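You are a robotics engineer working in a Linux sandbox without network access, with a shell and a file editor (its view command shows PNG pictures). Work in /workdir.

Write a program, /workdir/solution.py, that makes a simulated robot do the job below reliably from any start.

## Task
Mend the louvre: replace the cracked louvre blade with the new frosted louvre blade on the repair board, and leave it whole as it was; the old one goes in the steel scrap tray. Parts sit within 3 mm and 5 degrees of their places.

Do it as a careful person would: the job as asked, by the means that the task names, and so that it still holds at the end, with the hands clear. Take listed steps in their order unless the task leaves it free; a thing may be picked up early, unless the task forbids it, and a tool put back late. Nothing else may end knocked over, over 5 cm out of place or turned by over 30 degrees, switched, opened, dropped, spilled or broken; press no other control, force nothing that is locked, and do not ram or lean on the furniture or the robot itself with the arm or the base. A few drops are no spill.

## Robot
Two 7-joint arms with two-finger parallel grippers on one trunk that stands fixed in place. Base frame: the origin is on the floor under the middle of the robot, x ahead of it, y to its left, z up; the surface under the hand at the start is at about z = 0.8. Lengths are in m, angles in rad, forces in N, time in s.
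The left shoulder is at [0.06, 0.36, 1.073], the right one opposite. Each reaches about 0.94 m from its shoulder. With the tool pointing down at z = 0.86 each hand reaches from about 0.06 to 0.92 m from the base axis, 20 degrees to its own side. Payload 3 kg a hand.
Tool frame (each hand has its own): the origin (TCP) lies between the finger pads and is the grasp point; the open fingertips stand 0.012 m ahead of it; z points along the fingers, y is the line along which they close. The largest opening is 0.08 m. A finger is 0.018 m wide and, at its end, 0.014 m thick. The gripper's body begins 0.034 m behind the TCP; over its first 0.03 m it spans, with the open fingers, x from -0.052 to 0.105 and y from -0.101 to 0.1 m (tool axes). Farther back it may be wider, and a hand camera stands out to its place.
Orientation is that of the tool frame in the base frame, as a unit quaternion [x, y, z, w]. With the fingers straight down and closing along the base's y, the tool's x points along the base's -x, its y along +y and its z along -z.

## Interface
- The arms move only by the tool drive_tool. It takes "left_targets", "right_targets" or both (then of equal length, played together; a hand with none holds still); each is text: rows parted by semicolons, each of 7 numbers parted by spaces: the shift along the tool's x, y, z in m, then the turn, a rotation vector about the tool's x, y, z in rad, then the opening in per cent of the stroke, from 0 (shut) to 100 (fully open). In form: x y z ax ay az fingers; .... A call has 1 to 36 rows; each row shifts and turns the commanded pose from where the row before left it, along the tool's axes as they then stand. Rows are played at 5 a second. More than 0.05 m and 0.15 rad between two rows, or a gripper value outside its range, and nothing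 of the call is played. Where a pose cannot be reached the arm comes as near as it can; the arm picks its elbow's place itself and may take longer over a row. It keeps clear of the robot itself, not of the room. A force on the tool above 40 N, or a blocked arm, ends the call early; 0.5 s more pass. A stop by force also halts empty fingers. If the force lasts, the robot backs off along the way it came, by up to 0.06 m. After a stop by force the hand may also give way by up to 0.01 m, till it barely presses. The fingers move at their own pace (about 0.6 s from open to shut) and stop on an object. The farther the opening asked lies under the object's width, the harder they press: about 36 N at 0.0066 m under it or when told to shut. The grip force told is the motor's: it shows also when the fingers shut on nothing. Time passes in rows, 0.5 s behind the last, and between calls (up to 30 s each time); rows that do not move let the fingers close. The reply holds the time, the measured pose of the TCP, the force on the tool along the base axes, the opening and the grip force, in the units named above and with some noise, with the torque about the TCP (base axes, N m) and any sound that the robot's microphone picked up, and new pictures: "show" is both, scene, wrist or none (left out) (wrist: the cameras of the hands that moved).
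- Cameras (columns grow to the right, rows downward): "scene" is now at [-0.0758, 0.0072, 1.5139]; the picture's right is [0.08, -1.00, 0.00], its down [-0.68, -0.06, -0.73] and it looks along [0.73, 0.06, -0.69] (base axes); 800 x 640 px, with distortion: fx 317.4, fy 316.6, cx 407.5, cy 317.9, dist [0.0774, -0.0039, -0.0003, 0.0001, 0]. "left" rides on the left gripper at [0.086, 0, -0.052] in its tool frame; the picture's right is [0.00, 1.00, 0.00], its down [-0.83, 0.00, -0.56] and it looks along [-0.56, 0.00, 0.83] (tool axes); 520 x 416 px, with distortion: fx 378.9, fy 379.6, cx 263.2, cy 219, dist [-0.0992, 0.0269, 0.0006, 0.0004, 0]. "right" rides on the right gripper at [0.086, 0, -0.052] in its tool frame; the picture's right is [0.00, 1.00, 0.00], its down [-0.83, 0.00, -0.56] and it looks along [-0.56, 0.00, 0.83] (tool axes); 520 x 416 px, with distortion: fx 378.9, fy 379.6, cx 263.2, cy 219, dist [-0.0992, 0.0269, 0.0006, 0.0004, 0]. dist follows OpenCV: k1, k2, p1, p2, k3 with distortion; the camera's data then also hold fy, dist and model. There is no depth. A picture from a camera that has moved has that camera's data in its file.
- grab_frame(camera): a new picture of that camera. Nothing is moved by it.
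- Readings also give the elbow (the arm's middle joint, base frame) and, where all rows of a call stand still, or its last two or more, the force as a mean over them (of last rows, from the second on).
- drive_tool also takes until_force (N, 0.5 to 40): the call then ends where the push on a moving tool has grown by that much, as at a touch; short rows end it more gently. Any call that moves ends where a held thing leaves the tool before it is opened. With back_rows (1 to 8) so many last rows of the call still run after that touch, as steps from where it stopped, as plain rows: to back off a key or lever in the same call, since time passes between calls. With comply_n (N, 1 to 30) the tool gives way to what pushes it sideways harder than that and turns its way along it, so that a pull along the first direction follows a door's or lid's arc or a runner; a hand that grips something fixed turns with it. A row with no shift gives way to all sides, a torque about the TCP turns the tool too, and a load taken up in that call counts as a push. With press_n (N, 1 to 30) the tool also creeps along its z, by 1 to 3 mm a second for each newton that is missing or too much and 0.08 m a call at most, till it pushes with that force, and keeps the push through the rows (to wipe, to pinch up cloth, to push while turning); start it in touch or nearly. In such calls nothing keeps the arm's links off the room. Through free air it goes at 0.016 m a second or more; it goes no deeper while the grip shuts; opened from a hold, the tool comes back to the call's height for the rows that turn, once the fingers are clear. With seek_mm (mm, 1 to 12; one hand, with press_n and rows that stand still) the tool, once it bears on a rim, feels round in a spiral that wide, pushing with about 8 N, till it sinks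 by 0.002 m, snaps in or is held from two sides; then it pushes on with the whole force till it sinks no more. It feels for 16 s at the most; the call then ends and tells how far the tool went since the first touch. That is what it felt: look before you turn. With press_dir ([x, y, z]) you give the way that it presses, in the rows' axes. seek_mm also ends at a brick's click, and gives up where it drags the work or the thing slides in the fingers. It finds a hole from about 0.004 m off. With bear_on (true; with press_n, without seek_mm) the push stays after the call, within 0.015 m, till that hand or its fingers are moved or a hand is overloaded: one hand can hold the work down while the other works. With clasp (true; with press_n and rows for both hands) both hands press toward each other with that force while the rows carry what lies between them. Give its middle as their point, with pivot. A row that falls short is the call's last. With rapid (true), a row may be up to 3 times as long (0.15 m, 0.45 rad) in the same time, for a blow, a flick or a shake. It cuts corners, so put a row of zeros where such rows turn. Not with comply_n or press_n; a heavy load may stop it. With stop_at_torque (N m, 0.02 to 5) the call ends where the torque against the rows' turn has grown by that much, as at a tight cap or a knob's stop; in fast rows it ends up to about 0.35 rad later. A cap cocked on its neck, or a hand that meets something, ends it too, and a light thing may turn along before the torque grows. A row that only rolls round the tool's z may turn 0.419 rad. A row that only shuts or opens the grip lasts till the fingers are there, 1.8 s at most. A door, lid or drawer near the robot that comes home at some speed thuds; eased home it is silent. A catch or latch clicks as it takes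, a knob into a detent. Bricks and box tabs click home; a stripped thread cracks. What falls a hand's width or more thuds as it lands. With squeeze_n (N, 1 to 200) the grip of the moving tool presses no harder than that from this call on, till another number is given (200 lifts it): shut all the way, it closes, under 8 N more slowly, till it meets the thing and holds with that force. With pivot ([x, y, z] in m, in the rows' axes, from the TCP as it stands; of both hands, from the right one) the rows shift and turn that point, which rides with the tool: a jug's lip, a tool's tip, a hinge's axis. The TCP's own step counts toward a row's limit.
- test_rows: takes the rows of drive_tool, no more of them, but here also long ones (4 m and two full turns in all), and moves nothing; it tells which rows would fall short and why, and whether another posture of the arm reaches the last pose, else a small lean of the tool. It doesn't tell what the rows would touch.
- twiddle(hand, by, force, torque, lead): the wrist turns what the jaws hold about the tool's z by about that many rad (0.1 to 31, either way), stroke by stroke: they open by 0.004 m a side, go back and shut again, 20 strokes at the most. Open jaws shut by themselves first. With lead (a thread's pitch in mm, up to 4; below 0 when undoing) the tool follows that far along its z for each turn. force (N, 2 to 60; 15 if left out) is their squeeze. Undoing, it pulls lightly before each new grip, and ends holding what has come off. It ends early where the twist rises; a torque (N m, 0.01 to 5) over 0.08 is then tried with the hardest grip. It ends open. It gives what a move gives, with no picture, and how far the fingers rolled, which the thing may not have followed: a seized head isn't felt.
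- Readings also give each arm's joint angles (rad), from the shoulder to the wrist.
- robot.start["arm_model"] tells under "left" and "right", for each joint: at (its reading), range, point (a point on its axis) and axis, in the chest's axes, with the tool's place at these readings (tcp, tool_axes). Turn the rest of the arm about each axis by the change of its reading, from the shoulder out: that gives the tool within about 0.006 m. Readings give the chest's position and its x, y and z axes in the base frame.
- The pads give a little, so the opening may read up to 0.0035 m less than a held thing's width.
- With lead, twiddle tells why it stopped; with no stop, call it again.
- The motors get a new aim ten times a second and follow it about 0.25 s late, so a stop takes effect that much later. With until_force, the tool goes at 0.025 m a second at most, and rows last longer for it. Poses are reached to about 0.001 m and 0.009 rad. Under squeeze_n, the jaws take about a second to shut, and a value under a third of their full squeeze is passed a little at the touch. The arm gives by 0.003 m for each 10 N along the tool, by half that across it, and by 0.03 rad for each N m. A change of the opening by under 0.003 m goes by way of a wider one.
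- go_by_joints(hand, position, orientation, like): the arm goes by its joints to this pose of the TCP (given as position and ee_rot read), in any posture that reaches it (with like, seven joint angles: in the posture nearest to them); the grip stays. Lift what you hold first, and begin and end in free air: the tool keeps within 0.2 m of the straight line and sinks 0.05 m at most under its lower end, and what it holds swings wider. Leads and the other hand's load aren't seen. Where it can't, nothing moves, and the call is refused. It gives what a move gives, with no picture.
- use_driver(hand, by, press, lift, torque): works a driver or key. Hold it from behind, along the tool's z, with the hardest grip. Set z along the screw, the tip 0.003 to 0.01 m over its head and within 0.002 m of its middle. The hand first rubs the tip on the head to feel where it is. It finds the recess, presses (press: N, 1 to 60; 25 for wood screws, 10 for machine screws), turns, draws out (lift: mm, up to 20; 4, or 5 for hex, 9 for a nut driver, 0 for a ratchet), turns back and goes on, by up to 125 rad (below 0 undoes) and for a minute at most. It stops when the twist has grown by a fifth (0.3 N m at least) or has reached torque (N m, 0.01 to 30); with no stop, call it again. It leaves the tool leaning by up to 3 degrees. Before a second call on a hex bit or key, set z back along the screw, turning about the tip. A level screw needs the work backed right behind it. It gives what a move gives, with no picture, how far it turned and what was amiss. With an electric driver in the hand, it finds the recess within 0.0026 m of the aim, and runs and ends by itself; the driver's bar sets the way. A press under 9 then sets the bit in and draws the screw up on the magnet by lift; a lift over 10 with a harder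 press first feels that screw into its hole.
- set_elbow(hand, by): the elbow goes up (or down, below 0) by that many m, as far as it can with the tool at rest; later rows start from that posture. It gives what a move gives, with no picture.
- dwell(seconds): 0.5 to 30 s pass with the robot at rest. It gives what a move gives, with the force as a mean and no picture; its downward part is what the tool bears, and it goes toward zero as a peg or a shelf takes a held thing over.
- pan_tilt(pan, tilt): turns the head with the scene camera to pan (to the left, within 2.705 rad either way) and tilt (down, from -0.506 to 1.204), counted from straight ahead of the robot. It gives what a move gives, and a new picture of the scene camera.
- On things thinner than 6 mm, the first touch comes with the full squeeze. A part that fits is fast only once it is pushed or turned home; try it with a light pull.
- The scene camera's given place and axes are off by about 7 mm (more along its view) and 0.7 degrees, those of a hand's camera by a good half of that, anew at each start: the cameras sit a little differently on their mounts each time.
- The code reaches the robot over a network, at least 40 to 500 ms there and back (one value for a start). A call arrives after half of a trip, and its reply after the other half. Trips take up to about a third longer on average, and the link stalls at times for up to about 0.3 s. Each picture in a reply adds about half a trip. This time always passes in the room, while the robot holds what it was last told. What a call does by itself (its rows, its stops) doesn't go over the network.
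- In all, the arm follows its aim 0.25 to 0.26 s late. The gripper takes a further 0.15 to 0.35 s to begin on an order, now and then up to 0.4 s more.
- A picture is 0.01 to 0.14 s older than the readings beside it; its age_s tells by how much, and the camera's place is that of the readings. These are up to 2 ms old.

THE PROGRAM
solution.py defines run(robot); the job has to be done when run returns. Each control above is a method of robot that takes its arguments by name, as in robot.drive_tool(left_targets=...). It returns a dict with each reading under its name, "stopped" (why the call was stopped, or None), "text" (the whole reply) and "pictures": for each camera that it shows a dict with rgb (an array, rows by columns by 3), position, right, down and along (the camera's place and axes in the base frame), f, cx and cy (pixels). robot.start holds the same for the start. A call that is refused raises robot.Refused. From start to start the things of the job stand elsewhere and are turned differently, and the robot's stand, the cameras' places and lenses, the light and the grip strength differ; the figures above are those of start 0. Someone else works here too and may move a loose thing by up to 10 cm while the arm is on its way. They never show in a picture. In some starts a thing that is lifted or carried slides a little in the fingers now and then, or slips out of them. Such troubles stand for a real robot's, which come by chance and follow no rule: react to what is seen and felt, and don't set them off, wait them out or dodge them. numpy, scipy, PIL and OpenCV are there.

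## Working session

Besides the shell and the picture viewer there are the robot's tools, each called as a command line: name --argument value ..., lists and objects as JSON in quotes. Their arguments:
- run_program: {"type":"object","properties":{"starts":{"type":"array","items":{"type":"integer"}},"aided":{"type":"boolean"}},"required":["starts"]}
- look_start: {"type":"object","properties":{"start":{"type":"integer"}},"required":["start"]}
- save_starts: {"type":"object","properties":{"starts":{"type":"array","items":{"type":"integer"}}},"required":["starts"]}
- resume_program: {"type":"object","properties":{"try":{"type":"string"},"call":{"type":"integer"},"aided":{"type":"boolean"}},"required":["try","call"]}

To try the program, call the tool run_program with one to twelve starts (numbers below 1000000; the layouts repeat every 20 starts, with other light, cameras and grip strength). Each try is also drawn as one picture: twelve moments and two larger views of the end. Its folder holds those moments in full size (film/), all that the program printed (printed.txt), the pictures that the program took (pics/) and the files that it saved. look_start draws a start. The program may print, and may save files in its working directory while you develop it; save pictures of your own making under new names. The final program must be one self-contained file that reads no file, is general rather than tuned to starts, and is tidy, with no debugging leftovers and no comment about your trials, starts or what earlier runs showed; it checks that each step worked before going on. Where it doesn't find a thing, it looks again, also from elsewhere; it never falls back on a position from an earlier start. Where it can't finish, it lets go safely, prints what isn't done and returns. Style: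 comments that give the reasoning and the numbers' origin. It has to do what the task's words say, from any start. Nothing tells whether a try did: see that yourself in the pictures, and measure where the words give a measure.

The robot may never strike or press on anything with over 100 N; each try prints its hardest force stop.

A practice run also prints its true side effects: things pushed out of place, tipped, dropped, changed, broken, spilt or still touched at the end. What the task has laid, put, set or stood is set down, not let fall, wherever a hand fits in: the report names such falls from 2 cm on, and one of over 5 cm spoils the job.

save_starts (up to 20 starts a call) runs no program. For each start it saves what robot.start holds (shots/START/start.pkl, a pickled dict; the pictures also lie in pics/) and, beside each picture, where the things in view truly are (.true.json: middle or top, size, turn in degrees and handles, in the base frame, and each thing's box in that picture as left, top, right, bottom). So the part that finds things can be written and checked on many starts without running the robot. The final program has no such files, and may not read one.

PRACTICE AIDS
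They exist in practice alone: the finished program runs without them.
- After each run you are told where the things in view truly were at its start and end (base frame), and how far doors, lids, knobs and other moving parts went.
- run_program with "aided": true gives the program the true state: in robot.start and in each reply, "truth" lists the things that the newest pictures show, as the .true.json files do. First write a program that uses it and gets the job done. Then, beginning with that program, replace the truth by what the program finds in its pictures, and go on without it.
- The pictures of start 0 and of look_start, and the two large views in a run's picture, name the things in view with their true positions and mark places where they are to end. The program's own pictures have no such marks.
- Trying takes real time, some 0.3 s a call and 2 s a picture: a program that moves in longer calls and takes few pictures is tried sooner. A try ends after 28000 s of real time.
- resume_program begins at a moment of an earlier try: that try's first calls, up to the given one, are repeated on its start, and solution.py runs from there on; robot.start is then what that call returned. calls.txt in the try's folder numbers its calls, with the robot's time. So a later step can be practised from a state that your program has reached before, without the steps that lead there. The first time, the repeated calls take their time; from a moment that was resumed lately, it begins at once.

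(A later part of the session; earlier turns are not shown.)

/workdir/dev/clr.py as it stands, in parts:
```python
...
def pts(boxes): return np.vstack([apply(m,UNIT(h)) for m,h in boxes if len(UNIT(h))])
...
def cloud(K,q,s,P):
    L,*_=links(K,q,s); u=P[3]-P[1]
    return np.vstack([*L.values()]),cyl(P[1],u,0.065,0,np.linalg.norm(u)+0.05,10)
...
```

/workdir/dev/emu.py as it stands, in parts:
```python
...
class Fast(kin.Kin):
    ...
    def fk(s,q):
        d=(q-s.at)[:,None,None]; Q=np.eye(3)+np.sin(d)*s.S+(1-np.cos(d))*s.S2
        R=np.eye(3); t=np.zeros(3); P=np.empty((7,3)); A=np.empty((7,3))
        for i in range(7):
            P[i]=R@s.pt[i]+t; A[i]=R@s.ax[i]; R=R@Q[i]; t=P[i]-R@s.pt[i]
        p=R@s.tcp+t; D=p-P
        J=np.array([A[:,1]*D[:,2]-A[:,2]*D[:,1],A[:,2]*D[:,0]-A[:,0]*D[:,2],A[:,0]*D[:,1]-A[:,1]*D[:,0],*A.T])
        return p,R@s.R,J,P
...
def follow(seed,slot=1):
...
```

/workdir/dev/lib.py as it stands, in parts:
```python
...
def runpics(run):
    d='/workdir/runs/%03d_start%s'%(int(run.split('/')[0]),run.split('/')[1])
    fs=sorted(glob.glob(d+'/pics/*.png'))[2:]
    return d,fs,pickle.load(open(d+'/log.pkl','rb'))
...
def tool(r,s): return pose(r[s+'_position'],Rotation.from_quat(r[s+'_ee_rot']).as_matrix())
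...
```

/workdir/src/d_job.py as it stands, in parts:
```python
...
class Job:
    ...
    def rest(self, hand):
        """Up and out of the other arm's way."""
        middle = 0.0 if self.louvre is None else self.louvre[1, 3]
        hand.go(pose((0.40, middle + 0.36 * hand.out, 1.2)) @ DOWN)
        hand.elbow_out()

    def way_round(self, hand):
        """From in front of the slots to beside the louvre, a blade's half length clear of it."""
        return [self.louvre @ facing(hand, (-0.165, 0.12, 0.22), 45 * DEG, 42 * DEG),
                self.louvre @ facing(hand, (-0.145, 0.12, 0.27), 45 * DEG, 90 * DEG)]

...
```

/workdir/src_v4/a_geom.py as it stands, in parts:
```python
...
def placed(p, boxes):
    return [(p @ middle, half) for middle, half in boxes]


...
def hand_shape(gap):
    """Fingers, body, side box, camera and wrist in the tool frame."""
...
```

```bash
cd /workdir; sed -i 's/facing(hand, (-0.145, 0.12, 0.27), 45 \* DEG, 90 \* DEG)/facing(hand, (-0.145, 0.13, 0.345), 45 * DEG, 90 * DEG)/; s/middle + 0.36 \* hand.out, 1.2/middle + 0.40 * hand.out, 1.2/' src/d_job.py; cd dev; cat > t33.py <<'E'
from clr import *
for run in ('15/47','15/54','15/55'):
    d,fs,(log,fits)=runpics(run); r={}
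    for x in log: r={**r,**x}
    C={}
    for s in('left','right'):
        K=Fast(log[0],s); q=np.array(r[s+'_joint angles']); f,u=cloud(K,q,s,K.fk(q)[3]); C[s]=np.vstack([f,u,pts(placed(tool(r,s),hand_shape(r[s+'_finger_gap'])))])
    dd,ii=cKDTree(C['left']).query(C['right']); k=dd.argmin(); print(run,dd.min(),C['right'][k],C['left'][ii[k]])
for seed in (0,7,78,52):
    K,rows,notes=follow(seed)
    for r in rows:
        if r.get('swing',0)>1.0:
            s=r['side']; q0,q1=r['q'][s],r['q1']; ps=np.array([K[s].fk(q0+t*(q1-q0))[0] for t in np.linspace(0,1,11)])-r['pose'][:3,3]
            print(seed,r['at'],q0,q1,'dev',ps.min(0),ps.max(0))
K,rows,notes=follow(32)
for r in rows:
    if r['at'].startswith('seat_keeper:923') and r['side']=='right' and r['way']:
        C={}
        for s in K:
            f,u=cloud(K[s],r['q'][s],s,r['P'][s]); C[s]=np.vstack([f,u,pts(placed(r['pose'] if s==r['side'] else r['other'][0],hand_shape(0.02)))]); print(s,r['q'][s],r['P'][s][3],r['P'][s][4])
        dd,ii=cKDTree(C['left']).query(C['right']); k=dd.argmin(); print(dd.min(),C['right'][k],C['left'][ii[k]])
E
OMP_NUM_THREADS=1 python3 t33.py
```

```text
15/47 0.002851396091188404 [ 0.34 -0.02  1.21] [ 0.34 -0.02  1.21]
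15/54 0.0024979870014051157 [ 0.4  -0.13  1.26] [ 0.4  -0.13  1.26]
15/55 0.003057437565365995 [ 0.19 -0.06  1.28] [ 0.19 -0.06  1.28]
0 scrap_old_blade:995/rest:753 [ 2.54  0.85 -2.53  2.32  0.44  1.57 -0.18] [ 1.02 -0.78 -0.52  2.33 -0.36  1.52  0.66] dev [-0.01 -0.03 -0.23] [ 0.02  0.03 -0.  ]
7 scrap_old_blade:995/rest:753 [ 2.41  0.85 -2.61  2.36  0.39  1.56 -0.36] [ 0.93 -0.89 -0.58  2.35 -0.44  1.59  0.53] dev [-0.01 -0.03 -0.23] [ 0.01  0.03 -0.  ]
7 take_new_blade:1082/rest:753 [ 2.07  0.8  -2.59  2.33  0.38  1.54 -0.68] [ 0.81 -0.97 -0.7   2.31 -0.56  1.66  0.31] dev [-0.01 -0.04 -0.22] [ 0.02  0.02 -0.  ]
78 scrap_old_blade:995/rest:753 [ 2.31  0.86 -2.6   2.36  0.4   1.57 -0.46] [ 0.9  -0.91 -0.6   2.35 -0.46  1.6   0.48] dev [-0.01 -0.03 -0.23] [ 0.01  0.04 -0.  ]
78 take_new_blade:1082/rest:753 [ 2.41  0.74 -2.77  2.36  0.25  1.49 -0.47] [ 0.83 -0.96 -0.67  2.32 -0.54  1.65  0.36] dev [-0.01 -0.05 -0.24] [0.02 0.02 0.  ]
52 scrap_old_blade:995/rest:753 [ 2.58  0.82 -2.61  2.34  0.38  1.54 -0.19] [ 0.99 -0.82 -0.54  2.34 -0.38  1.55  0.61] dev [-0.01 -0.03 -0.23] [0.02 0.03 0.  ]
left [ 1.72 -0.41 -1.03  2.2  -0.29  0.89 -0.28] [0.14 0.44 1.38] [0.41 0.16 1.31]
right [ 1.54  0.26 -1.18  2.    0.28  1.06 -0.13] [ 0.14 -0.25  1.37] [ 0.5  -0.14  1.25]
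0.01862184602785944 [ 0.49 -0.02  1.21] [0.49 0.   1.21]
```

View /workdir/runs/017_start55/film.png

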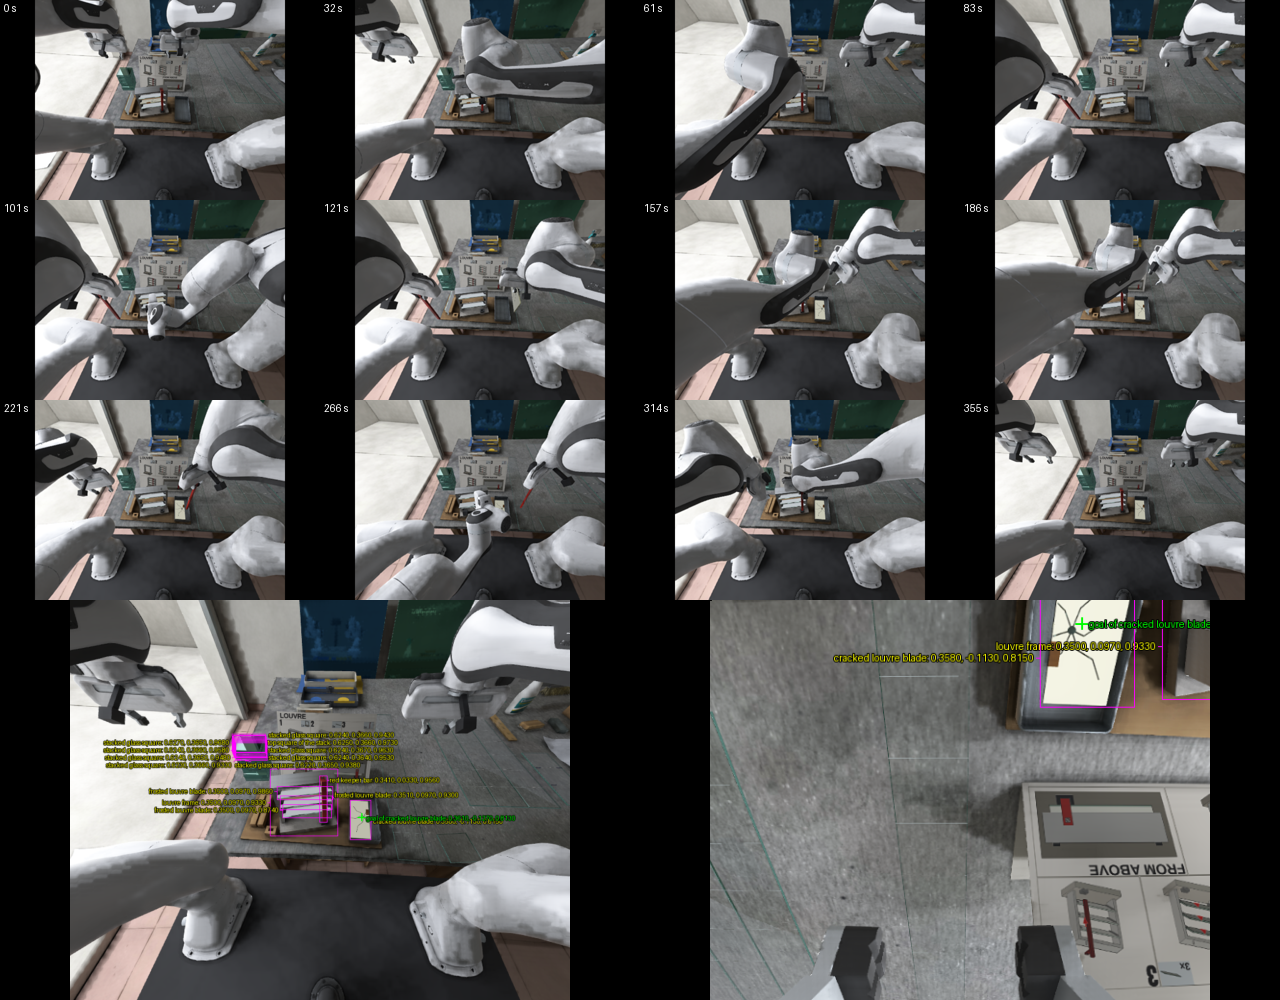

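```bash
cd /workdir && ls && wc -l src/*.py && cat dev/build.sh && cat src/a_geom.py
```

```text
__pycache__
dev
pics
runs
shots
solution.py
src
src_v1
src_v2
src_v3
src_v4
start0
v
  196 src/a_geom.py
  351 src/b_vision.py
  123 src/c_hand.py
  456 src/d_job.py
   18 src/z_run.py
 1144 total
#!/bin/bash
cd /workdir; if [ "$1" = final ]; then cat src/[a-z]_*.py > solution.py; else cat src/[a-z]_*.py dev/debug.py > solution.py; fi; python3 -m py_compile solution.py && wc -l solution.py
import cv2
import numpy as np
from scipy.optimize import least_squares
from scipy.spatial.transform import Rotation

MM = 1e-3
DEG = np.pi / 180
EX, EY, EZ = np.eye(3)


class Failed(Exception):
    """A step that could not be done; the text says which."""


class Slipped(Failed):
    """A part has left the fingers."""


# ---------------------------------------------------------------- poses (4 x 4 matrices)

def pose(position=(0, 0, 0), turn=(0, 0, 0)):
    """A pose from a position and a rotation vector or matrix."""
    out = np.eye(4)
    turn = np.asarray(turn, float)
    out[:3, :3] = turn if turn.ndim == 2 else Rotation.from_rotvec(turn).as_matrix()
    out[:3, 3] = position
    return out


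def shift(x=0.0, y=0.0, z=0.0):
    return pose((x, y, z))


def turned(axis, angle):
    return pose(turn=np.asarray(axis) * angle)


def tool_axes(along, closing):
    """A tool orientation from the fingers' direction and their closing line."""
    return pose(turn=np.column_stack([np.cross(closing, along), closing, along]))


def inv(p):
    return pose(-p[:3, :3].T @ p[:3, 3], p[:3, :3].T)


def apply(p, points):
    return np.asarray(points, float) @ p[:3, :3].T + p[:3, 3]


def rotvec(p):
    return Rotation.from_matrix(p[:3, :3]).as_rotvec()


def heading(p):
    return np.arctan2(p[1, 0], p[0, 0])


def difference(a, b):
    """Distance and angle between two poses."""
    d = inv(a) @ b
    return np.linalg.norm(d[:3, 3]), np.linalg.norm(rotvec(d))


def between(a, b, share):
    """The pose that share of the way from a to b: straight line, even turn."""
    turn = a @ pose(turn=share * rotvec(inv(a) @ b))
    return pose(a[:3, 3] + share * (b[:3, 3] - a[:3, 3]), turn[:3, :3])


def levelled(p, height):
    """p at this height, and turned a little so that its most upright axis is quite upright."""
    axis = p[:3, np.abs(p[2, :3]).argmax()]
    return pose((*p[:2, 3], height), (pose(turn=np.cross(axis, EZ) / axis[2]) @ p)[:3, :3])


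def unit(v):
    return v / np.linalg.norm(v, axis=-1, keepdims=True)


# ---------------------------------------------------------------- shapes (lists of boxes)

def box(x, y, z, frame=np.eye(4)):
    """A box from its three spans in mm, as (pose of its middle, half sizes)."""
    spans = np.array([x, y, z], float) * MM
    return frame @ pose(spans.mean(1)), np.abs(spans[:, 1] - spans[:, 0]) / 2


def placed(p, boxes):
    return [(p @ middle, half) for middle, half in boxes]


def edge_points(boxes, spacing):
    """Points along all edges of the boxes, and the normals of the two faces that meet at each."""
    points, faces = [], []
    for middle, half in boxes:
        for axis in range(3):
            count, across = int(round(2 * half[axis] / spacing)), [(axis + 1) % 3, (axis + 2) % 3]
            for signs in ((1, 1), (1, -1), (-1, 1), (-1, -1)) if count else ():
                local = np.empty((count, 3))
                local[:, axis] = (np.arange(count) + 0.5) * 2 / count - 1
                local[:, across] = signs
                points.append(apply(middle, local * half))
                faces.append(np.tile((middle[:3, across] * signs).T, (count, 1, 1)))
    return np.vstack(points), *np.vstack(faces).swapaxes(0, 1)


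def hidden(eye, points, boxes):
    """Which points have a box between them and the eye. The boxes are shrunk by 0.3 mm so
    that an edge is not hidden by the box it belongs to."""
    out = np.zeros(len(points), bool)
    for middle, half in boxes:
        start = (eye - middle[:3, 3]) @ middle[:3, :3]
        ray = (points - eye) @ middle[:3, :3] + 1e-12
        half = np.maximum(half - 0.3 * MM, 1e-6)
        a, b = (-half - start) / ray, (half - start) / ray
        enter, leave = np.minimum(a, b).max(1), np.maximum(a, b).min(1)
        out |= (enter < leave) & (enter < 1) & (leave > 0)
    return out


def clearance(some, others):
    """Least distance between two shapes, below zero where they overlap. Two boxes come
    nearest at an edge of one of them, so points on the edges are enough."""
    least = np.inf
    for first, second in ((some, others), (others, some)):
        points = edge_points(first, 4 * MM)[0]
        for middle, half in second:
            over = np.abs(apply(inv(middle), points)) - half
            distance = np.linalg.norm(np.maximum(over, 0), axis=1) + np.minimum(over.max(1), 0)
            least = min(least, distance.min())
    return least


# The parts' sizes were measured from close pictures taken from many sides. Things that stand
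# on the repair board have their origin on it, with x away from the robot and y to its left.
BOARD_Z = 0.8094
ROUNDING = 1.1 * MM

# A blade: x across its width (the way it slides in), y along its length, z its normal.
BLADE = [box((-40, 40), (-90, 90), (-2.45, 2.45))]
BLADE_HALF_WIDTH = 0.040
SLOPE = 35 * DEG
SEATS = [shift(z=height * MM) @ turned(EY, SLOPE) for height in (65, 121, 177)]

# The keeper bar: origin in the middle of its foot, x toward the tab that hooks over the pin.
KEEPER = [box((-5, 5), (-7.9, 7.9), (0, 241)), box((5, 45.5), (-8, 8), (210.6, 215.9))]
KEEPER_SEAT = shift(-41.3 * MM, -62.1 * MM, 26 * MM)
SOCKET_DEPTH = 0.0114

FRAME = [box((-59.8, 60.2), (-111.7, 111.7), (0, 25.3)),
         box((-20, 34.2), (91.4, 103.3), (25.3, 224.7)),
         box((-20, 34.2), (-91.4, -103.3), (25.3, 224.7)),
         box((-19.8, 34.2), (-103.3, 103.3), (224.7, 236.8)),
         box((-12, 12), (-15, 15), (-0.7, 11.4), KEEPER_SEAT)]
SOCKET_MOUTH = [box((-6.3, 6.3), (-9.3, 9.3), (11.3, 11.7), KEEPER_SEAT)]
# Each slot is a pair of rails on either jamb, 6.3 mm apart; the lower rail reaches 8 mm
# farther out than the upper one.
RAILS = [box(reach, (side * 80.7, side * 91.2), height, seat)
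         for seat in SEATS for side in (1, -1)
         for reach, height in (((-20, 43.5), (-5.7, -2.5)), ((-12.3, 43.2), (3.8, 6.8)))]

# The rack holds the new blade on edge in a slot that is open at both ends.
RACK = [box((-74.5, 74.5), (side * 3.4, side * 26), (0, 28)) for side in (1, -1)]
RACK_BLOCK = [box((-112, -78), (-83, -43), (0, 30))]
RACK_SEAT = shift(z=48 * MM) @ tool_axes(EY, -EX)

# The tray: half its outer length and width, and its height; its walls are 3 mm thick.
TRAY_SIZE = (0.1125, 0.0575, 0.035)
TRAY_FLOOR = 0.004
TRAY = ([box((-112.5, 112.5), (side * 54.5, side * 57.5), (0, 35)) for side in (1, -1)]
        + [box((side * 109.5, side * 112.5), (-57.5, 57.5), (0, 35)) for side in (1, -1)])
TRAY_HALF_WIDTH = 0.0545

FINGERTIP = 0.012
STROKE = 0.080
CAMERA_ON_TOOL = pose((0.086, 0, -0.052), [[0, -0.8273, -0.5618], [1, 0, 0], [0, -0.5618, 0.8273]])
DOWN = tool_axes(-EZ, EY)


def hand_shape(gap):
    """Fingers, body, side box, camera and wrist in the tool frame."""
    half = gap / 2 / MM
    fingers = [box((-10, 10), (side * half, side * (half + thick)), span)
               for side in (1, -1) for thick, span in ((15, (-7, 12)), (27, (-34, -7)))]
    return fingers + [box((-21, 21), (-102, 102), (-105, -34)),
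                      box((-53, -21), (-30, 30), (-85, -44)),
                      box((21, 105), (-15, 15), (-100, -58)),
                      box((-46, 46), (-46, 46), (-260, -95)),
                      box((20, 85), (20, 85), (-150, -105))]


def forearm_shape(tool):
    """The lower end of the left forearm over a tool that points down, camera toward the robot. The
    wrist joint is 88 mm to the side and 210 mm up, and its housing juts out 130 mm to the right."""
    return [box((-150, 38), (-130, 0), (-54, 54), pose(apply(tool, (0.088, 0, -0.21))))]
```

```bash
cd /workdir && cat src/c_hand.py && cat src/z_run.py
```

```text
# ---------------------------------------------------------------- moving

# The frame of the pads' middle plane, its z along their closing line.
PADS = tool_axes(EY, EZ)
ELBOW_OUT = [0.9, -1.0, -1.0, 2.3, -0.7, 1.6, 0.0]


class Hand:
    """One arm. aim is where its tool was last told to be, pose where it was last read.
    What it holds is load (a shape), at the pose grip in the tool frame."""

    def __init__(self, robot, side):
        self.robot, self.side = robot, side
        self.out = 1 if side == "left" else -1
        self.read(robot.start)
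        self.aim, self.opening = self.pose, min(self.gap, STROKE)
        self.load, self.grip, self.width = [], np.eye(4), 0.0

    def read(self, reply):
        turn = Rotation.from_quat(reply[self.side + "_ee_rot"]).as_matrix()
        self.pose = pose(reply[self.side + "_position"], turn)
        self.gap = reply[self.side + "_finger_gap"]

    @property
    def shape(self):
        return placed(self.pose, hand_shape(self.gap))

    @property
    def held(self):
        """The load's pose in the base frame."""
        return self.pose @ self.grip

    def rows(self, steps):
        """(pose, opening) pairs as the rows that lead through them from the aim."""
        rows = []
        for start, (goal, opening) in zip([self.aim] + [goal for goal, _ in steps], steps):
            step = inv(start) @ goal
            rows.append(" ".join(f"{n:.6f}" for n in (*step[:3, 3], *rotvec(step), 100 * opening / STROKE)))
        return {self.side + "_targets": "; ".join(rows)}

    def reaches(self, *way):
        return "fall short" not in self.robot.test_rows(**self.rows([(goal, self.opening) for goal in way]))["text"]

    def play(self, steps, **options):
        """Drive through (pose, opening) pairs, one row each; returns why it was stopped, if so."""
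        for first in range(0, len(steps), 36):
            some = steps[first:first + 36]
            reply = self.robot.drive_tool(**self.rows(some), **options)
            self.read(reply)
            self.aim, self.opening = some[-1]
            if reply["stopped"]:
                self.aim = self.pose
                return reply["stopped"]
        return None

    def steps(self, way, step, turn=0.13):
        """Rows of at most step (m) and turn (rad) through the poses of way."""
        out = []
        for start, goal in zip([self.aim, *way], way):
            distance, angle = difference(start, goal)
            count = int(max(1, np.ceil(distance / step), np.ceil(angle / turn)))
            out += [(between(start, goal, (k + 1) / count), self.opening) for k in range(count)]
        return out

    def go(self, *way, step=0.035, opening=None):
        """Move through free air and come to rest."""
        if opening is not None:
            self.opening = opening
        stopped = self.play(self.steps([*way, way[-1]], step))
        self.check_load()
        distance, angle = difference(self.pose, way[-1])
        if stopped or distance > 0.01 or angle > 0.05:
            self.aim = self.pose
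            raise Failed(f"the {self.side} hand did not get where it was sent ({stopped or 'out of reach'})")

    def elbow_out(self):
        """Swing the elbow outward, the tool staying where it is."""
        self.read(self.robot.go_by_joints(hand=self.side, position=self.aim[:3, 3].tolist(), like=ELBOW_OUT,
                                          orientation=Rotation.from_matrix(self.aim[:3, :3]).as_quat().tolist()))

    def settle(self):
        """Take out what the tool is off its aim, about 1 mm after a long move. Turns of less
        than 0.005 rad are left, as the joints stick at first and would then overshoot."""
        goal, self.aim = self.aim, self.pose
        if difference(self.pose, goal)[1] < 0.005:
            self.aim = pose(self.pose[:3, 3], goal[:3, :3])
        self.go(goal)

    def feel(self, *way, force=3.0, step=3 * MM):
        """Creep along way; True if a touch ended it. The louvre only slides at 5 N or more."""
        stopped = self.play(self.steps(way, step, 0.03), until_force=force)
        self.check_load()
        return stopped is not None

    def fingers(self, opening, squeeze=200):
        """Open or shut on the spot; four rows and the call's end outlast the fingers' travel."""
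        self.play([(self.aim, opening)] * 4, squeeze_n=squeeze)

    def take(self, shape, place, width):
        """Note what the shut fingers hold; False if the gap is not that thing's width."""
        if abs(self.gap - width) > 3 * MM:
            return False
        self.load, self.width = shape, width
        self.grip = PADS @ levelled(inv(self.pose @ PADS) @ place, 0)
        return True

    def let_go(self, opening):
        self.load = []
        self.fingers(opening)

    def check_load(self):
        if self.load and self.gap < self.width - 3 * MM:
            self.load = []
            raise Slipped(f"a part slipped out of the {self.side} hand")


def looking(eye, target, down):
    """The tool pose from which its camera looks from eye at target, with down low in the picture."""
    along = unit(np.subtract(target, eye))
    right = unit(np.cross(down, along))
    return pose(eye, np.column_stack([right, np.cross(along, right), along])) @ inv(CAMERA_ON_TOOL)


def run(robot):
    job = Job(robot)
    try:
        job.survey()
        job.lift_keeper(job.left)
        job.pull_old_blade()
        job.scrap_old_blade()
        job.seat_keeper(job.left)
        job.lift_keeper(job.right)
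        job.take_new_blade()
        job.insert_new_blade()
        job.seat_keeper(job.right)
    except Failed as why:
        job.faults.append(str(why))
    for fault in job.faults:
        print("Not done:", fault)
```

```bash
cd /workdir && cat src/d_job.py
```

```text
# ---------------------------------------------------------------- the job

KEEPER_WIDTH = 0.016
BLADE_THICKNESS = 0.005
# A part in the fingers may slide or turn between the pads, but they keep its middle plane.
HELD = (4 * MM, 4 * MM, 0.7 * MM, 0.006, 0.006, 0.06)
# The keeper is held from above, as deep as the gripper's body allows (4 mm over its top).
ON_KEEPER = shift(z=0.211) @ DOWN
# Blades are carried with the TCP this far inside their edge, so that a slide doesn't lose them.
DEPTH = 0.015
# The blade above and the frame's head overhang a slot. A hand in line with the slot has to keep its
# TCP this far in front of the seated blade; it reaches DEPTH only by pointing flatter than the slot.
STANDOFF, FLATTER = 0.015, 20 * DEG
# So light a pinch lets the hand turn against a blade in the rails, and still holds its 1.7 N.
PINCH = 6


def attempts(problem, count=3):
    """The tries of a loop that is left on success; it fails if they run out."""
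    yield from range(count)
    raise Failed(problem)


def at_blade(hand, depth, flatter=0.0):
    """The tool in a blade's frame: fingers across its front edge, the TCP depth inside that edge.
    Each hand turns its camera to its own side, which its wrist reaches with the elbow up."""
    return shift(x=depth - BLADE_HALF_WIDTH) @ turned(EY, -flatter) @ tool_axes(EX, hand.out * EZ)


def facing(hand, position, outward, down):
    """The tool in the louvre's frame (y to the hand's own side), turned outward and pointing down."""
    return (pose(np.multiply(position, (1, hand.out, 1)), outward * hand.out * EZ) @ turned(EY, down)
            @ at_blade(hand, BLADE_HALF_WIDTH))


def deepest(hand, seat, depth, least):
    """How deep, up to depth, the hand can reach over a seated blade's edge, and how much flatter it
    points there. Its wrist can't bend back enough where the fingers point away from the shoulder."""
    def flatter(deep):
        return FLATTER * (deep + STANDOFF) / (DEPTH + STANDOFF)

    for deep in np.arange(depth, least, -0.004):
        if hand.reaches(seat @ at_blade(hand, deep, flatter(deep) + 3 * DEG)):
            return deep, flatter(deep)
    return least, flatter(least)


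def leaning(angle):
    """The tool pointing left and down at this angle, its camera toward the robot."""
    return tool_axes((0, np.cos(angle), -np.sin(angle)), (0, np.sin(angle), np.cos(angle)))


class Job:
    def __init__(self, robot):
        self.robot = robot
        self.left, self.right = Hand(robot, "left"), Hand(robot, "right")
        self.mounts = {camera: mount_prior(0.2 * MM, 0.0007) for camera in ("left", "right")}
        self.louvre = self.rack = self.tray = self.slot = None
        self.blades, self.keeper_in = {0, 1, 2}, True
        self.faults = []

    @property
    def louvre_boxes(self):
        return louvre_shape(self.blades, self.keeper_in)

    @property
    def seat(self):
        return self.louvre @ SEATS[self.slot]

    def other(self, hand):
        return self.left if hand is self.right else self.right

    def loads(self, but=None):
        return [b for hand in (self.left, self.right) if hand is not but for b in placed(hand.held, hand.load)]

    # ------------------------------------------------------------ places for the hands

    def rest(self, hand):
        """Up and out of the other arm's way."""
        middle = 0.0 if self.louvre is None else self.louvre[1, 3]
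        hand.go(pose((0.40, middle + 0.40 * hand.out, 1.2)) @ DOWN)
        hand.elbow_out()

    def way_round(self, hand):
        """From in front of the slots to beside the louvre, a blade's half length clear of it."""
        return [self.louvre @ facing(hand, (-0.165, 0.12, 0.22), 45 * DEG, 42 * DEG),
                self.louvre @ facing(hand, (-0.145, 0.13, 0.345), 45 * DEG, 90 * DEG)]

    def aside(self, hand, farther=0.0):
        """Where a hand waits with the keeper, turned so that its camera has the slots in view."""
        out = 0.21 + farther
        return self.louvre @ pose((-0.13, out * hand.out, 0.37), (0, 0, -hand.out * np.arctan(out / 0.45))) @ DOWN

    # ------------------------------------------------------------ looking

    def look(self, hand):
        """A view from a hand at rest. The camera's pose is taken from the tool's reading, by which
        the hand is steered: the one that comes with the picture strays from that by up to 3 mm."""
        reply = self.robot.dwell(seconds=0.5)
        self.left.read(reply)
        self.right.read(reply)
        picture = self.robot.grab_frame(camera=hand.side)["pictures"][hand.side]
        return View(hand.side, picture, hand.pose @ CAMERA_ON_TOOL, self.mounts[hand.side][0],
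                    hand.shape[:4] + self.other(hand).shape)

    def locate(self, view, boxes, guess, others=()):
        """A standing thing's pose, or None: fitted from where it was, else sought ever wider round
        there. A right fit has 0.7 to 0.9 of its outline borne out, a wrong one 0.35 at most."""
        others = [*others, *self.loads()]
        target = Target(boxes, guess, STANDING)
        fit([view], [target], self.mounts, others=others)
        if view.support(target.shape, others) > 0.62 and difference(guess, target.pose)[0] < 2 * MM:
            return levelled(target.pose, BOARD_Z)
        for reach, swing in ((0.02, 4 * DEG), (0.12, 30 * DEG)):
            if find(view, target, self.mounts, (reach, reach, 0), swing, others) > 0.5:
                return levelled(target.pose, BOARD_Z)
        return None

    def see_louvre(self, hand):
        """Bring the louvre's pose up to date, from farther back if need be; returns the view."""
        for attempt in attempts("the louvre was not seen"):
            if attempt:
                hand.go(hand.aim @ shift(z=-0.04))
            view = self.look(hand)
            found = self.locate(view, self.louvre_boxes, self.louvre)
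            if found is not None:
                self.louvre = found
                return view

    def approach(self, hand, place):
        """Go to a place by the louvre and look, until the louvre is where it was expected."""
        for _ in attempts("the louvre keeps moving"):
            hand.go(self.louvre @ place)
            self.see_louvre(hand)
            if difference(hand.pose, self.louvre @ place)[0] < 0.012:
                return

    def measure(self, holder):
        """Find out how the load lies in holder's fingers now, and where the louvre is."""
        for attempt in attempts("the part in the fingers was not seen"):
            if attempt:
                self.other(holder).go(shift(z=0.02) @ self.other(holder).aim)
            across, own = self.see_louvre(self.other(holder)), self.look(holder)
            louvre = Target(self.louvre_boxes, self.louvre, STANDING)
            pads = holder.pose @ PADS
            in_pads = levelled(inv(pads) @ holder.held, 0)
            part = Target(placed(in_pads, holder.load), pads, HELD)
            if fit_part(own, across, louvre, part, self.mounts, self.loads(but=holder), seek=True) > 0.5:
                self.louvre, holder.grip = louvre.pose, inv(holder.pose) @ part.pose @ in_pads
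                return

    def sits(self, hand, boxes, place):
        """Whether a part that is not yet counted to the louvre is within the task's 3 mm and
        5 degrees of its place there."""
        across, own = self.see_louvre(self.other(hand)), self.look(hand)
        louvre = Target(self.louvre_boxes, self.louvre, STANDING)
        part = Target(boxes, self.louvre @ place, (2 * MM, 2 * MM, 2 * MM, 0.02, 0.02, 0.02))
        support = fit_part(own, across, louvre, part, self.mounts, self.loads(but=hand), seek=False)
        distance, angle = difference(louvre.pose @ place, part.pose)
        return support > 0.4 and distance < 3 * MM and angle < 5 * DEG

    def glance(self):
        """Rough places from the head's camera. The rack is to the louvre's left, and the tray on
        the other side of the board, 0.42 m from the rack."""
        reply = self.robot.start
        for attempt in attempts("no louvre was seen", 4):
            if attempt:
                self.rest(self.left)
                self.rest(self.right)
                reply = self.robot.pan_tilt(pan=(0.0, 0.3, -0.3)[attempt - 1], tilt=0.8)
            scene = head_view(reply)
            self.louvre = spot_louvre(scene)
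            if self.louvre is not None:
                break
        self.rack = search(scene, RACK + RACK_BLOCK + placed(RACK_SEAT, BLADE), pose(self.louvre[:3, 3] + 0.2 * EY),
                           (0.12, 0.10, 0), 15 * DEG, placed(self.louvre, self.louvre_boxes), keep=1)[0]
        self.tray = self.rack @ shift(y=-0.42)

    def survey(self):
        """Each hand looks at the louvre from above and along the slots. That gives its place, the
        cracked blade and, as the parts have only 1 mm of play, how each camera sits on its mount."""
        self.glance()
        self.rest(self.left)
        self.rest(self.right)
        views, places = [], []
        for hand in (self.right, self.left):
            overview = looking((-0.20, 0.06 * hand.out, 0.37), (0, 0.03 * hand.out, 0.11), EX)
            near = facing(hand, (-0.15, 0, 0.23), 30 * DEG, 45 * DEG)
            for place in (overview, near):
                view, found = self.first_look(hand, place)
                views.append(view)
                places.append(found)
            hand.go(self.louvre @ shift(-0.13, 0.04 * hand.out, 0.33) @ DOWN)
            if hand is self.right:
                self.rest(hand)
        place, errors = hand_eye(views, places)
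        louvre = Target(self.louvre_boxes, place, STANDING)
        guesses = {side: (error, np.diag(HAND_MOUNT ** 2)) for side, error in errors.items()}
        self.mounts = fit(views, [louvre], guesses, (2.5, 1.5, 1.5))
        self.louvre = levelled(louvre.pose, BOARD_Z)
        self.slot = cracked_slot(views[::2], self.louvre)

    def first_look(self, hand, place):
        """A view from a place by the louvre, and the louvre's pose in it with height and tilt
        left free, since the camera's error is not known yet."""
        fine = (0.012, 0.012, 0.008), 2 * DEG
        for attempt in attempts("the louvre was not seen"):
            hand.go(self.louvre @ shift(0, 0.01 * attempt * hand.out, 0.015 * attempt) @ place, opening=STROKE)
            view = self.look(hand)
            louvre = Target(self.louvre_boxes, self.louvre, (20 * MM, 20 * MM, 6 * MM, 0.01, 0.01, 0.2))
            for reach, swing in (fine, ((0.03, 0.03, 0.008), 5 * DEG), ((0.12, 0.12, 0), 30 * DEG), fine):
                if find(view, louvre, self.mounts, reach, swing) > 0.62:
                    self.louvre = levelled(louvre.pose, BOARD_Z)
                    return view, louvre.pose

    # ------------------------------------------------------------ the keeper

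    def lift_keeper(self, hand):
        top = KEEPER_SEAT @ ON_KEEPER
        hand.go(self.louvre @ shift(-0.04, 0, 0.08) @ top, opening=0.04)
        for _ in attempts("the keeper could not be gripped"):
            self.approach(hand, shift(z=0.06) @ top)
            hand.go(self.louvre @ shift(z=0.048) @ top)
            hand.settle()
            if not hand.feel(self.louvre @ top):
                hand.fingers(0)
                if hand.take(KEEPER, self.louvre @ KEEPER_SEAT, KEEPER_WIDTH):
                    break
                hand.fingers(0.04)
        self.keeper_in = False
        # Socket and pin let go after 12 mm; the rest of the lift allows for a slide in the fingers.
        hand.go(shift(z=0.024) @ hand.aim, step=0.006)
        hand.go(self.louvre @ shift(z=0.06) @ top, self.louvre @ shift(-0.08, 0, 0.08) @ top, self.aside(hand), step=0.02)

    def seat_keeper(self, hand):
        """Lower the keeper into its socket and over its pin, the other hand watching from the side."""
        other = self.other(hand)

        def holding(out, high):
            return self.louvre @ shift(-out, 0, high) @ KEEPER_SEAT @ inv(hand.grip)

        hand.go(holding(0.08, 0.08), holding(0.03, 0.05), step=0.02)
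        eye = (-0.045 - 0.025 * other.out, -0.062 + 0.283 * other.out, 0.35)
        other.go(self.louvre @ looking(eye, (-0.04, -0.062, 0.125), EZ), opening=STROKE)
        self.measure(hand)
        for _ in attempts("the keeper would not go into its socket", 4):
            hand.go(holding(0.001, SOCKET_DEPTH + 0.007), step=0.006)
            self.measure(hand)
            hand.go(holding(0, SOCKET_DEPTH + 0.005), step=0.005)
            hand.settle()
            hand.feel(holding(0, -0.003), step=2 * MM)
            if difference(hand.pose, holding(0, 0))[0] < 3.5 * MM and self.sits(hand, KEEPER, KEEPER_SEAT):
                break
            hand.go(shift(z=0.02) @ hand.aim, step=0.005)
        hand.let_go(0.04)
        hand.go(shift(z=0.06) @ hand.aim, step=0.015)
        if not self.sits(hand, KEEPER, KEEPER_SEAT):
            raise Failed("the keeper did not stay in its socket")
        self.keeper_in = True
        self.rest(other)
        self.rest(hand)

    # ------------------------------------------------------------ the cracked blade

    def pull_old_blade(self):
        hand = self.right
        hand.go(*self.way_round(hand)[::-1], self.seat @ at_blade(hand, -0.06), opening=0.025)
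        for _ in attempts("the cracked blade could not be gripped"):
            self.approach(hand, SEATS[self.slot] @ at_blade(hand, -0.045))
            depth, flatter = deepest(hand, self.seat, DEPTH, -0.004)
            hand.go(self.seat @ at_blade(hand, -0.02, flatter), step=0.015)
            hand.settle()
            if hand.feel(self.seat @ at_blade(hand, depth, flatter)):
                hand.go(shift(*self.seat[:3, 0] * -0.003) @ hand.aim)
            hand.fingers(0, squeeze=PINCH)
            if hand.gap > BLADE_THICKNESS - 3 * MM:
                drawn = self.seat @ shift(x=-depth - STANDOFF)
                hand.go(drawn @ at_blade(hand, depth), step=0.002)
                hand.fingers(0)
                if hand.take(BLADE, drawn, BLADE_THICKNESS):
                    break
            hand.fingers(0.025)
        self.blades.remove(self.slot)
        hand.go(self.seat @ shift(x=-0.095) @ at_blade(hand, depth), step=0.006)

    def see_tray(self, above):
        """Look down on the tray from above it, until two looks agree on its place."""
        last, others = None, placed(self.louvre, self.louvre_boxes)
        for attempt in attempts("the tray was not seen", 6):
            self.right.go(self.tray @ shift(0, -0.012 * (attempt % 3), 0.02 * attempt) @ above, step=0.025)
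            found = spot_tray(self.look(self.right), self.tray, others + self.loads())
            if found is not None:
                self.tray = found
                if last is not None and difference(last, found)[0] < 6 * MM and difference(last, found)[1] < 3 * DEG:
                    self.tray = between(last, found, 0.5)
                    return
            last = found

    def scrap_old_blade(self):
        """Stand the blade on the tray's floor, leaning, and let it down on the lower finger."""
        hand = self.right
        above = shift(-0.08, -0.015, 0.30) @ leaning(85 * DEG)
        hand.go(*self.way_round(hand), self.tray @ above, step=0.025)
        self.see_tray(above)
        foot = self.tray @ shift(0, TRAY_HALF_WIDTH - 0.008, TRAY_FLOOR + 0.0015)
        # The last 40 mm run along the blade's plane, so its foot lands there however far it has slid.
        touch = foot @ leaning(57 * DEG) @ shift(z=DEPTH - 2 * BLADE_HALF_WIDTH)
        hand.go(shift(z=0.08) @ touch @ shift(z=-0.04), touch @ shift(z=-0.04), step=0.02)
        hand.feel(touch @ shift(z=0.006), force=3.5)
        hand.let_go(0.011)
        steps = []
        for share in np.linspace(0, 1, 14):
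            tilt, gap = (54 - 32 * share) * DEG, min(0.028, 0.011 + 0.04 * share)
            edge = shift(0, -0.08 * np.cos(tilt), 0.08 * np.sin(tilt))
            steps.append((foot @ edge @ leaning((57 + 10 * share) * DEG) @ shift(y=gap / 2 - 0.002), gap))
        hand.play(hand.steps([steps[0][0]], 0.005) + steps)
        hand.go(hand.aim @ shift(z=-0.02), step=0.005)
        hand.go(shift(z=0.12) @ hand.aim, self.tray @ above)
        lying = self.tray @ shift(0, 0.008, TRAY_FLOOR + BLADE_THICKNESS / 2) @ turned(EZ, 90 * DEG)
        if find(self.look(hand), Target(BLADE, lying, STANDING), self.mounts, (0.025, 0.03, 0), 10 * DEG,
                placed(self.tray, TRAY)) < 0.5:
            self.faults.append("the cracked blade is not seen lying flat in the tray")
        self.rest(hand)

    # ------------------------------------------------------------ the new blade

    def see_new_blade(self):
        """The new blade's pose in its rack, or None."""
        view, others = self.look(self.left), placed(self.louvre, self.louvre_boxes)
        found = self.locate(view, RACK + RACK_BLOCK + placed(RACK_SEAT, BLADE), self.rack, others)
        if found is None:
            found = self.locate(view, RACK + RACK_BLOCK, self.rack, others)
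        if found is None:
            return None
        rack = Target(RACK + RACK_BLOCK, found, STANDING)
        blade = Target(BLADE, found @ RACK_SEAT, (0.3 * MM, 20 * MM, 1 * MM, 0.015, 0.05, 0.002))
        if find(view, blade, self.mounts, (0, 0.1, 0), 0, others + rack.shape) < 0.5:
            return None
        fit([view], [rack, blade], self.mounts, others=others)
        self.rack = levelled(rack.pose, BOARD_Z)
        return inv(self.rack) @ blade.pose

    def still_there(self, hand, boxes, place):
        """Whether a thing shows within a few mm of where it was last seen."""
        others = placed(self.louvre, self.louvre_boxes)
        view, thing = self.look(hand), Target(boxes, place, (3 * MM, 3 * MM, 3 * MM, 0.015, 0.015, 0.015))
        fit([view], [thing], self.mounts, (8, 5, 3, 1.5, 1.5), others)
        return view.support(thing.shape, others) > 0.3

    def at_rack(self, racked, x, lean, up=0.0, aside=0.0):
        """The tool on the racked blade's top edge, at x along the rack, leaning away from the robot."""
        _, y, z = apply(racked, (-BLADE_HALF_WIDTH, 0, 0))
        return self.rack @ shift(x, y + aside, z - DEPTH + up) @ turned(EY, lean) @ DOWN

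    def place_at_rack(self, racked):
        """Where along the rack, and how far leaning, the hand has room beside the louvre. An upright
        hand has to stay in front of it, as the forearm hangs lower than the frame's head. Leaning
        lifts the forearm by 18 mm and takes the wrist away from the shoulder, but the blade then
        lies askew in the fingers. Things stand close behind the board, which limits x."""
        louvre, middle = placed(self.louvre, self.louvre_boxes), racked[0, 3]
        places = [(x, lean) for x in middle + np.arange(-0.085, 0.066, 0.005) for lean in (0, 22 * DEG)]
        for x, lean in sorted(places, key=lambda p: abs(p[0] - middle) + 0.1 * p[1]):
            low, high = (self.at_rack(racked, x, lean, up) for up in (0, 0.045))
            arm = placed(low, hand_shape(0.025)) + placed(high, hand_shape(0.025)) + forearm_shape(low)
            if (-0.09 < x < 0.07 and clearance(arm, louvre) > 0.008
                    and self.left.reaches(high, low, self.at_rack(racked, x - 0.032 * (x < middle - 0.015), lean))):
                return x, lean
        raise Failed("the louvre leaves no room to grip the new blade")

    def take_new_blade(self):
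        hand = self.left

        def grasp(along=0.0, up=0.0, aside=0.0):
            return self.at_rack(racked, x + along, lean, up, aside)

        def grip():
            hand.go(grasp(up=0.036))
            hand.settle()
            if hand.feel(grasp()):
                return False
            hand.fingers(0)
            # If the louvre keeps the hand from the blade's middle, the blade is drawn toward the
            # robot in short strokes, as far as the rack still carries it.
            middle = racked[0, 3]
            while middle - max(x, -0.055) > 0.015:
                stroke = min(middle - max(x, -0.055), 0.028)
                hand.go(grasp(0, 0.001), grasp(-stroke, 0.001), step=0.008)
                hand.fingers(0.025)
                hand.go(grasp(), step=0.015)
                hand.fingers(0)
                middle -= stroke
            return hand.take(BLADE, self.rack @ shift(x=middle - racked[0, 3]) @ racked, BLADE_THICKNESS)

        for attempt in attempts("the new blade could not be found and gripped", 4):
            eye = (-0.15, 0.09 - 0.03 * (attempt % 2), 0.33 + 0.03 * attempt)
            hand.go(self.rack @ looking(eye, (0, 0, 0.04), EX), opening=STROKE)
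            racked = self.see_new_blade()
            if racked is None:
                continue
            x, lean = self.place_at_rack(racked)
            way_in = [grasp(0, 0.16, 0.06), grasp(0, 0.045, 0.06), grasp(0, 0.045)]
            hand.go(*way_in, opening=0.025, step=0.025)
            if self.still_there(hand, RACK + RACK_BLOCK + placed(racked, BLADE), self.rack) and grip():
                break
            hand.fingers(0.025)
            hand.go(*way_in[::-1], step=0.025)
        # The rack lets go after 20 mm; the rest of the lift allows for a slide in the fingers.
        hand.go(grasp(up=0.045), step=0.008)
        hand.go(grasp(0, 0.055, 0.06), grasp(0, 0.19, 0.06), step=0.02)
        self.rest(hand)

    def insert_new_blade(self):
        hand = self.left

        def holding(out, high=0.0):
            return self.seat @ shift(-out, 0, high) @ inv(hand.grip)

        # The wrist, 0.21 m behind the TCP, is off to the right if the blade was taken leaning.
        wrist = apply(inv(hand.grip), (0, 0, -0.21))
        self.right.go(self.aside(self.right, max(0, -wrist[1])), step=0.02)
        way = [place @ inv(hand.grip @ at_blade(hand, DEPTH)) for place in self.way_round(hand)[::-1]]
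        hand.go(*way, holding(0.11), holding(0.10, 1.5 * MM), step=0.025)
        self.measure(hand)
        for _ in attempts("the new blade would not go into its slot", 4):
            hand.go(holding(0.076, 1.5 * MM), step=0.006)
            self.measure(hand)
            hand.go(holding(0.074, 1.5 * MM), step=0.005)
            hand.settle()
            # A hand that is askew on the blade leads with a corner of its body, 27 mm to the side.
            tool = inv(hand.grip)
            depth = tool[0, 3] + BLADE_HALF_WIDTH
            last = STANDOFF + depth + 0.027 * abs(tool[1, 2])
            # It passes high over the lower rails' ends, then sinks to the middle between the rails.
            hand.feel(holding(0.056, 1.5 * MM), holding(0.053, 0.6 * MM), holding(last, 0.6 * MM), force=4)
            if (inv(self.seat) @ hand.held)[0, 3] > -last - 0.008:
                break
            hand.go(shift(*self.seat[:3, 0] * -0.02) @ hand.aim, step=0.005)
        # A blade that is let go runs down its rails by itself, so it is led as near home as may be.
        hand.load = []
        hand.fingers(0, squeeze=PINCH)
        line = self.seat @ shift(y=tool[1, 3])
        depth, flatter = deepest(hand, line, min(depth - 0.002, DEPTH), -STANDOFF)
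        hand.go(line @ at_blade(hand, depth, flatter), step=0.002)
        hand.let_go(0.025)
        for attempt in attempts("the new blade would not go home"):
            if attempt:
                hand.fingers(0)
                hand.feel(self.seat @ at_blade(hand, 0.002 - FINGERTIP, FLATTER / 4), step=1.5 * MM)
            hand.go(line @ at_blade(hand, -0.02, flatter), self.seat @ at_blade(hand, -0.05), step=0.01)
            if self.sits(hand, BLADE, SEATS[self.slot]):
                break
        self.blades.add(self.slot)
        hand.go(*self.way_round(hand))
        self.rest(hand)
```

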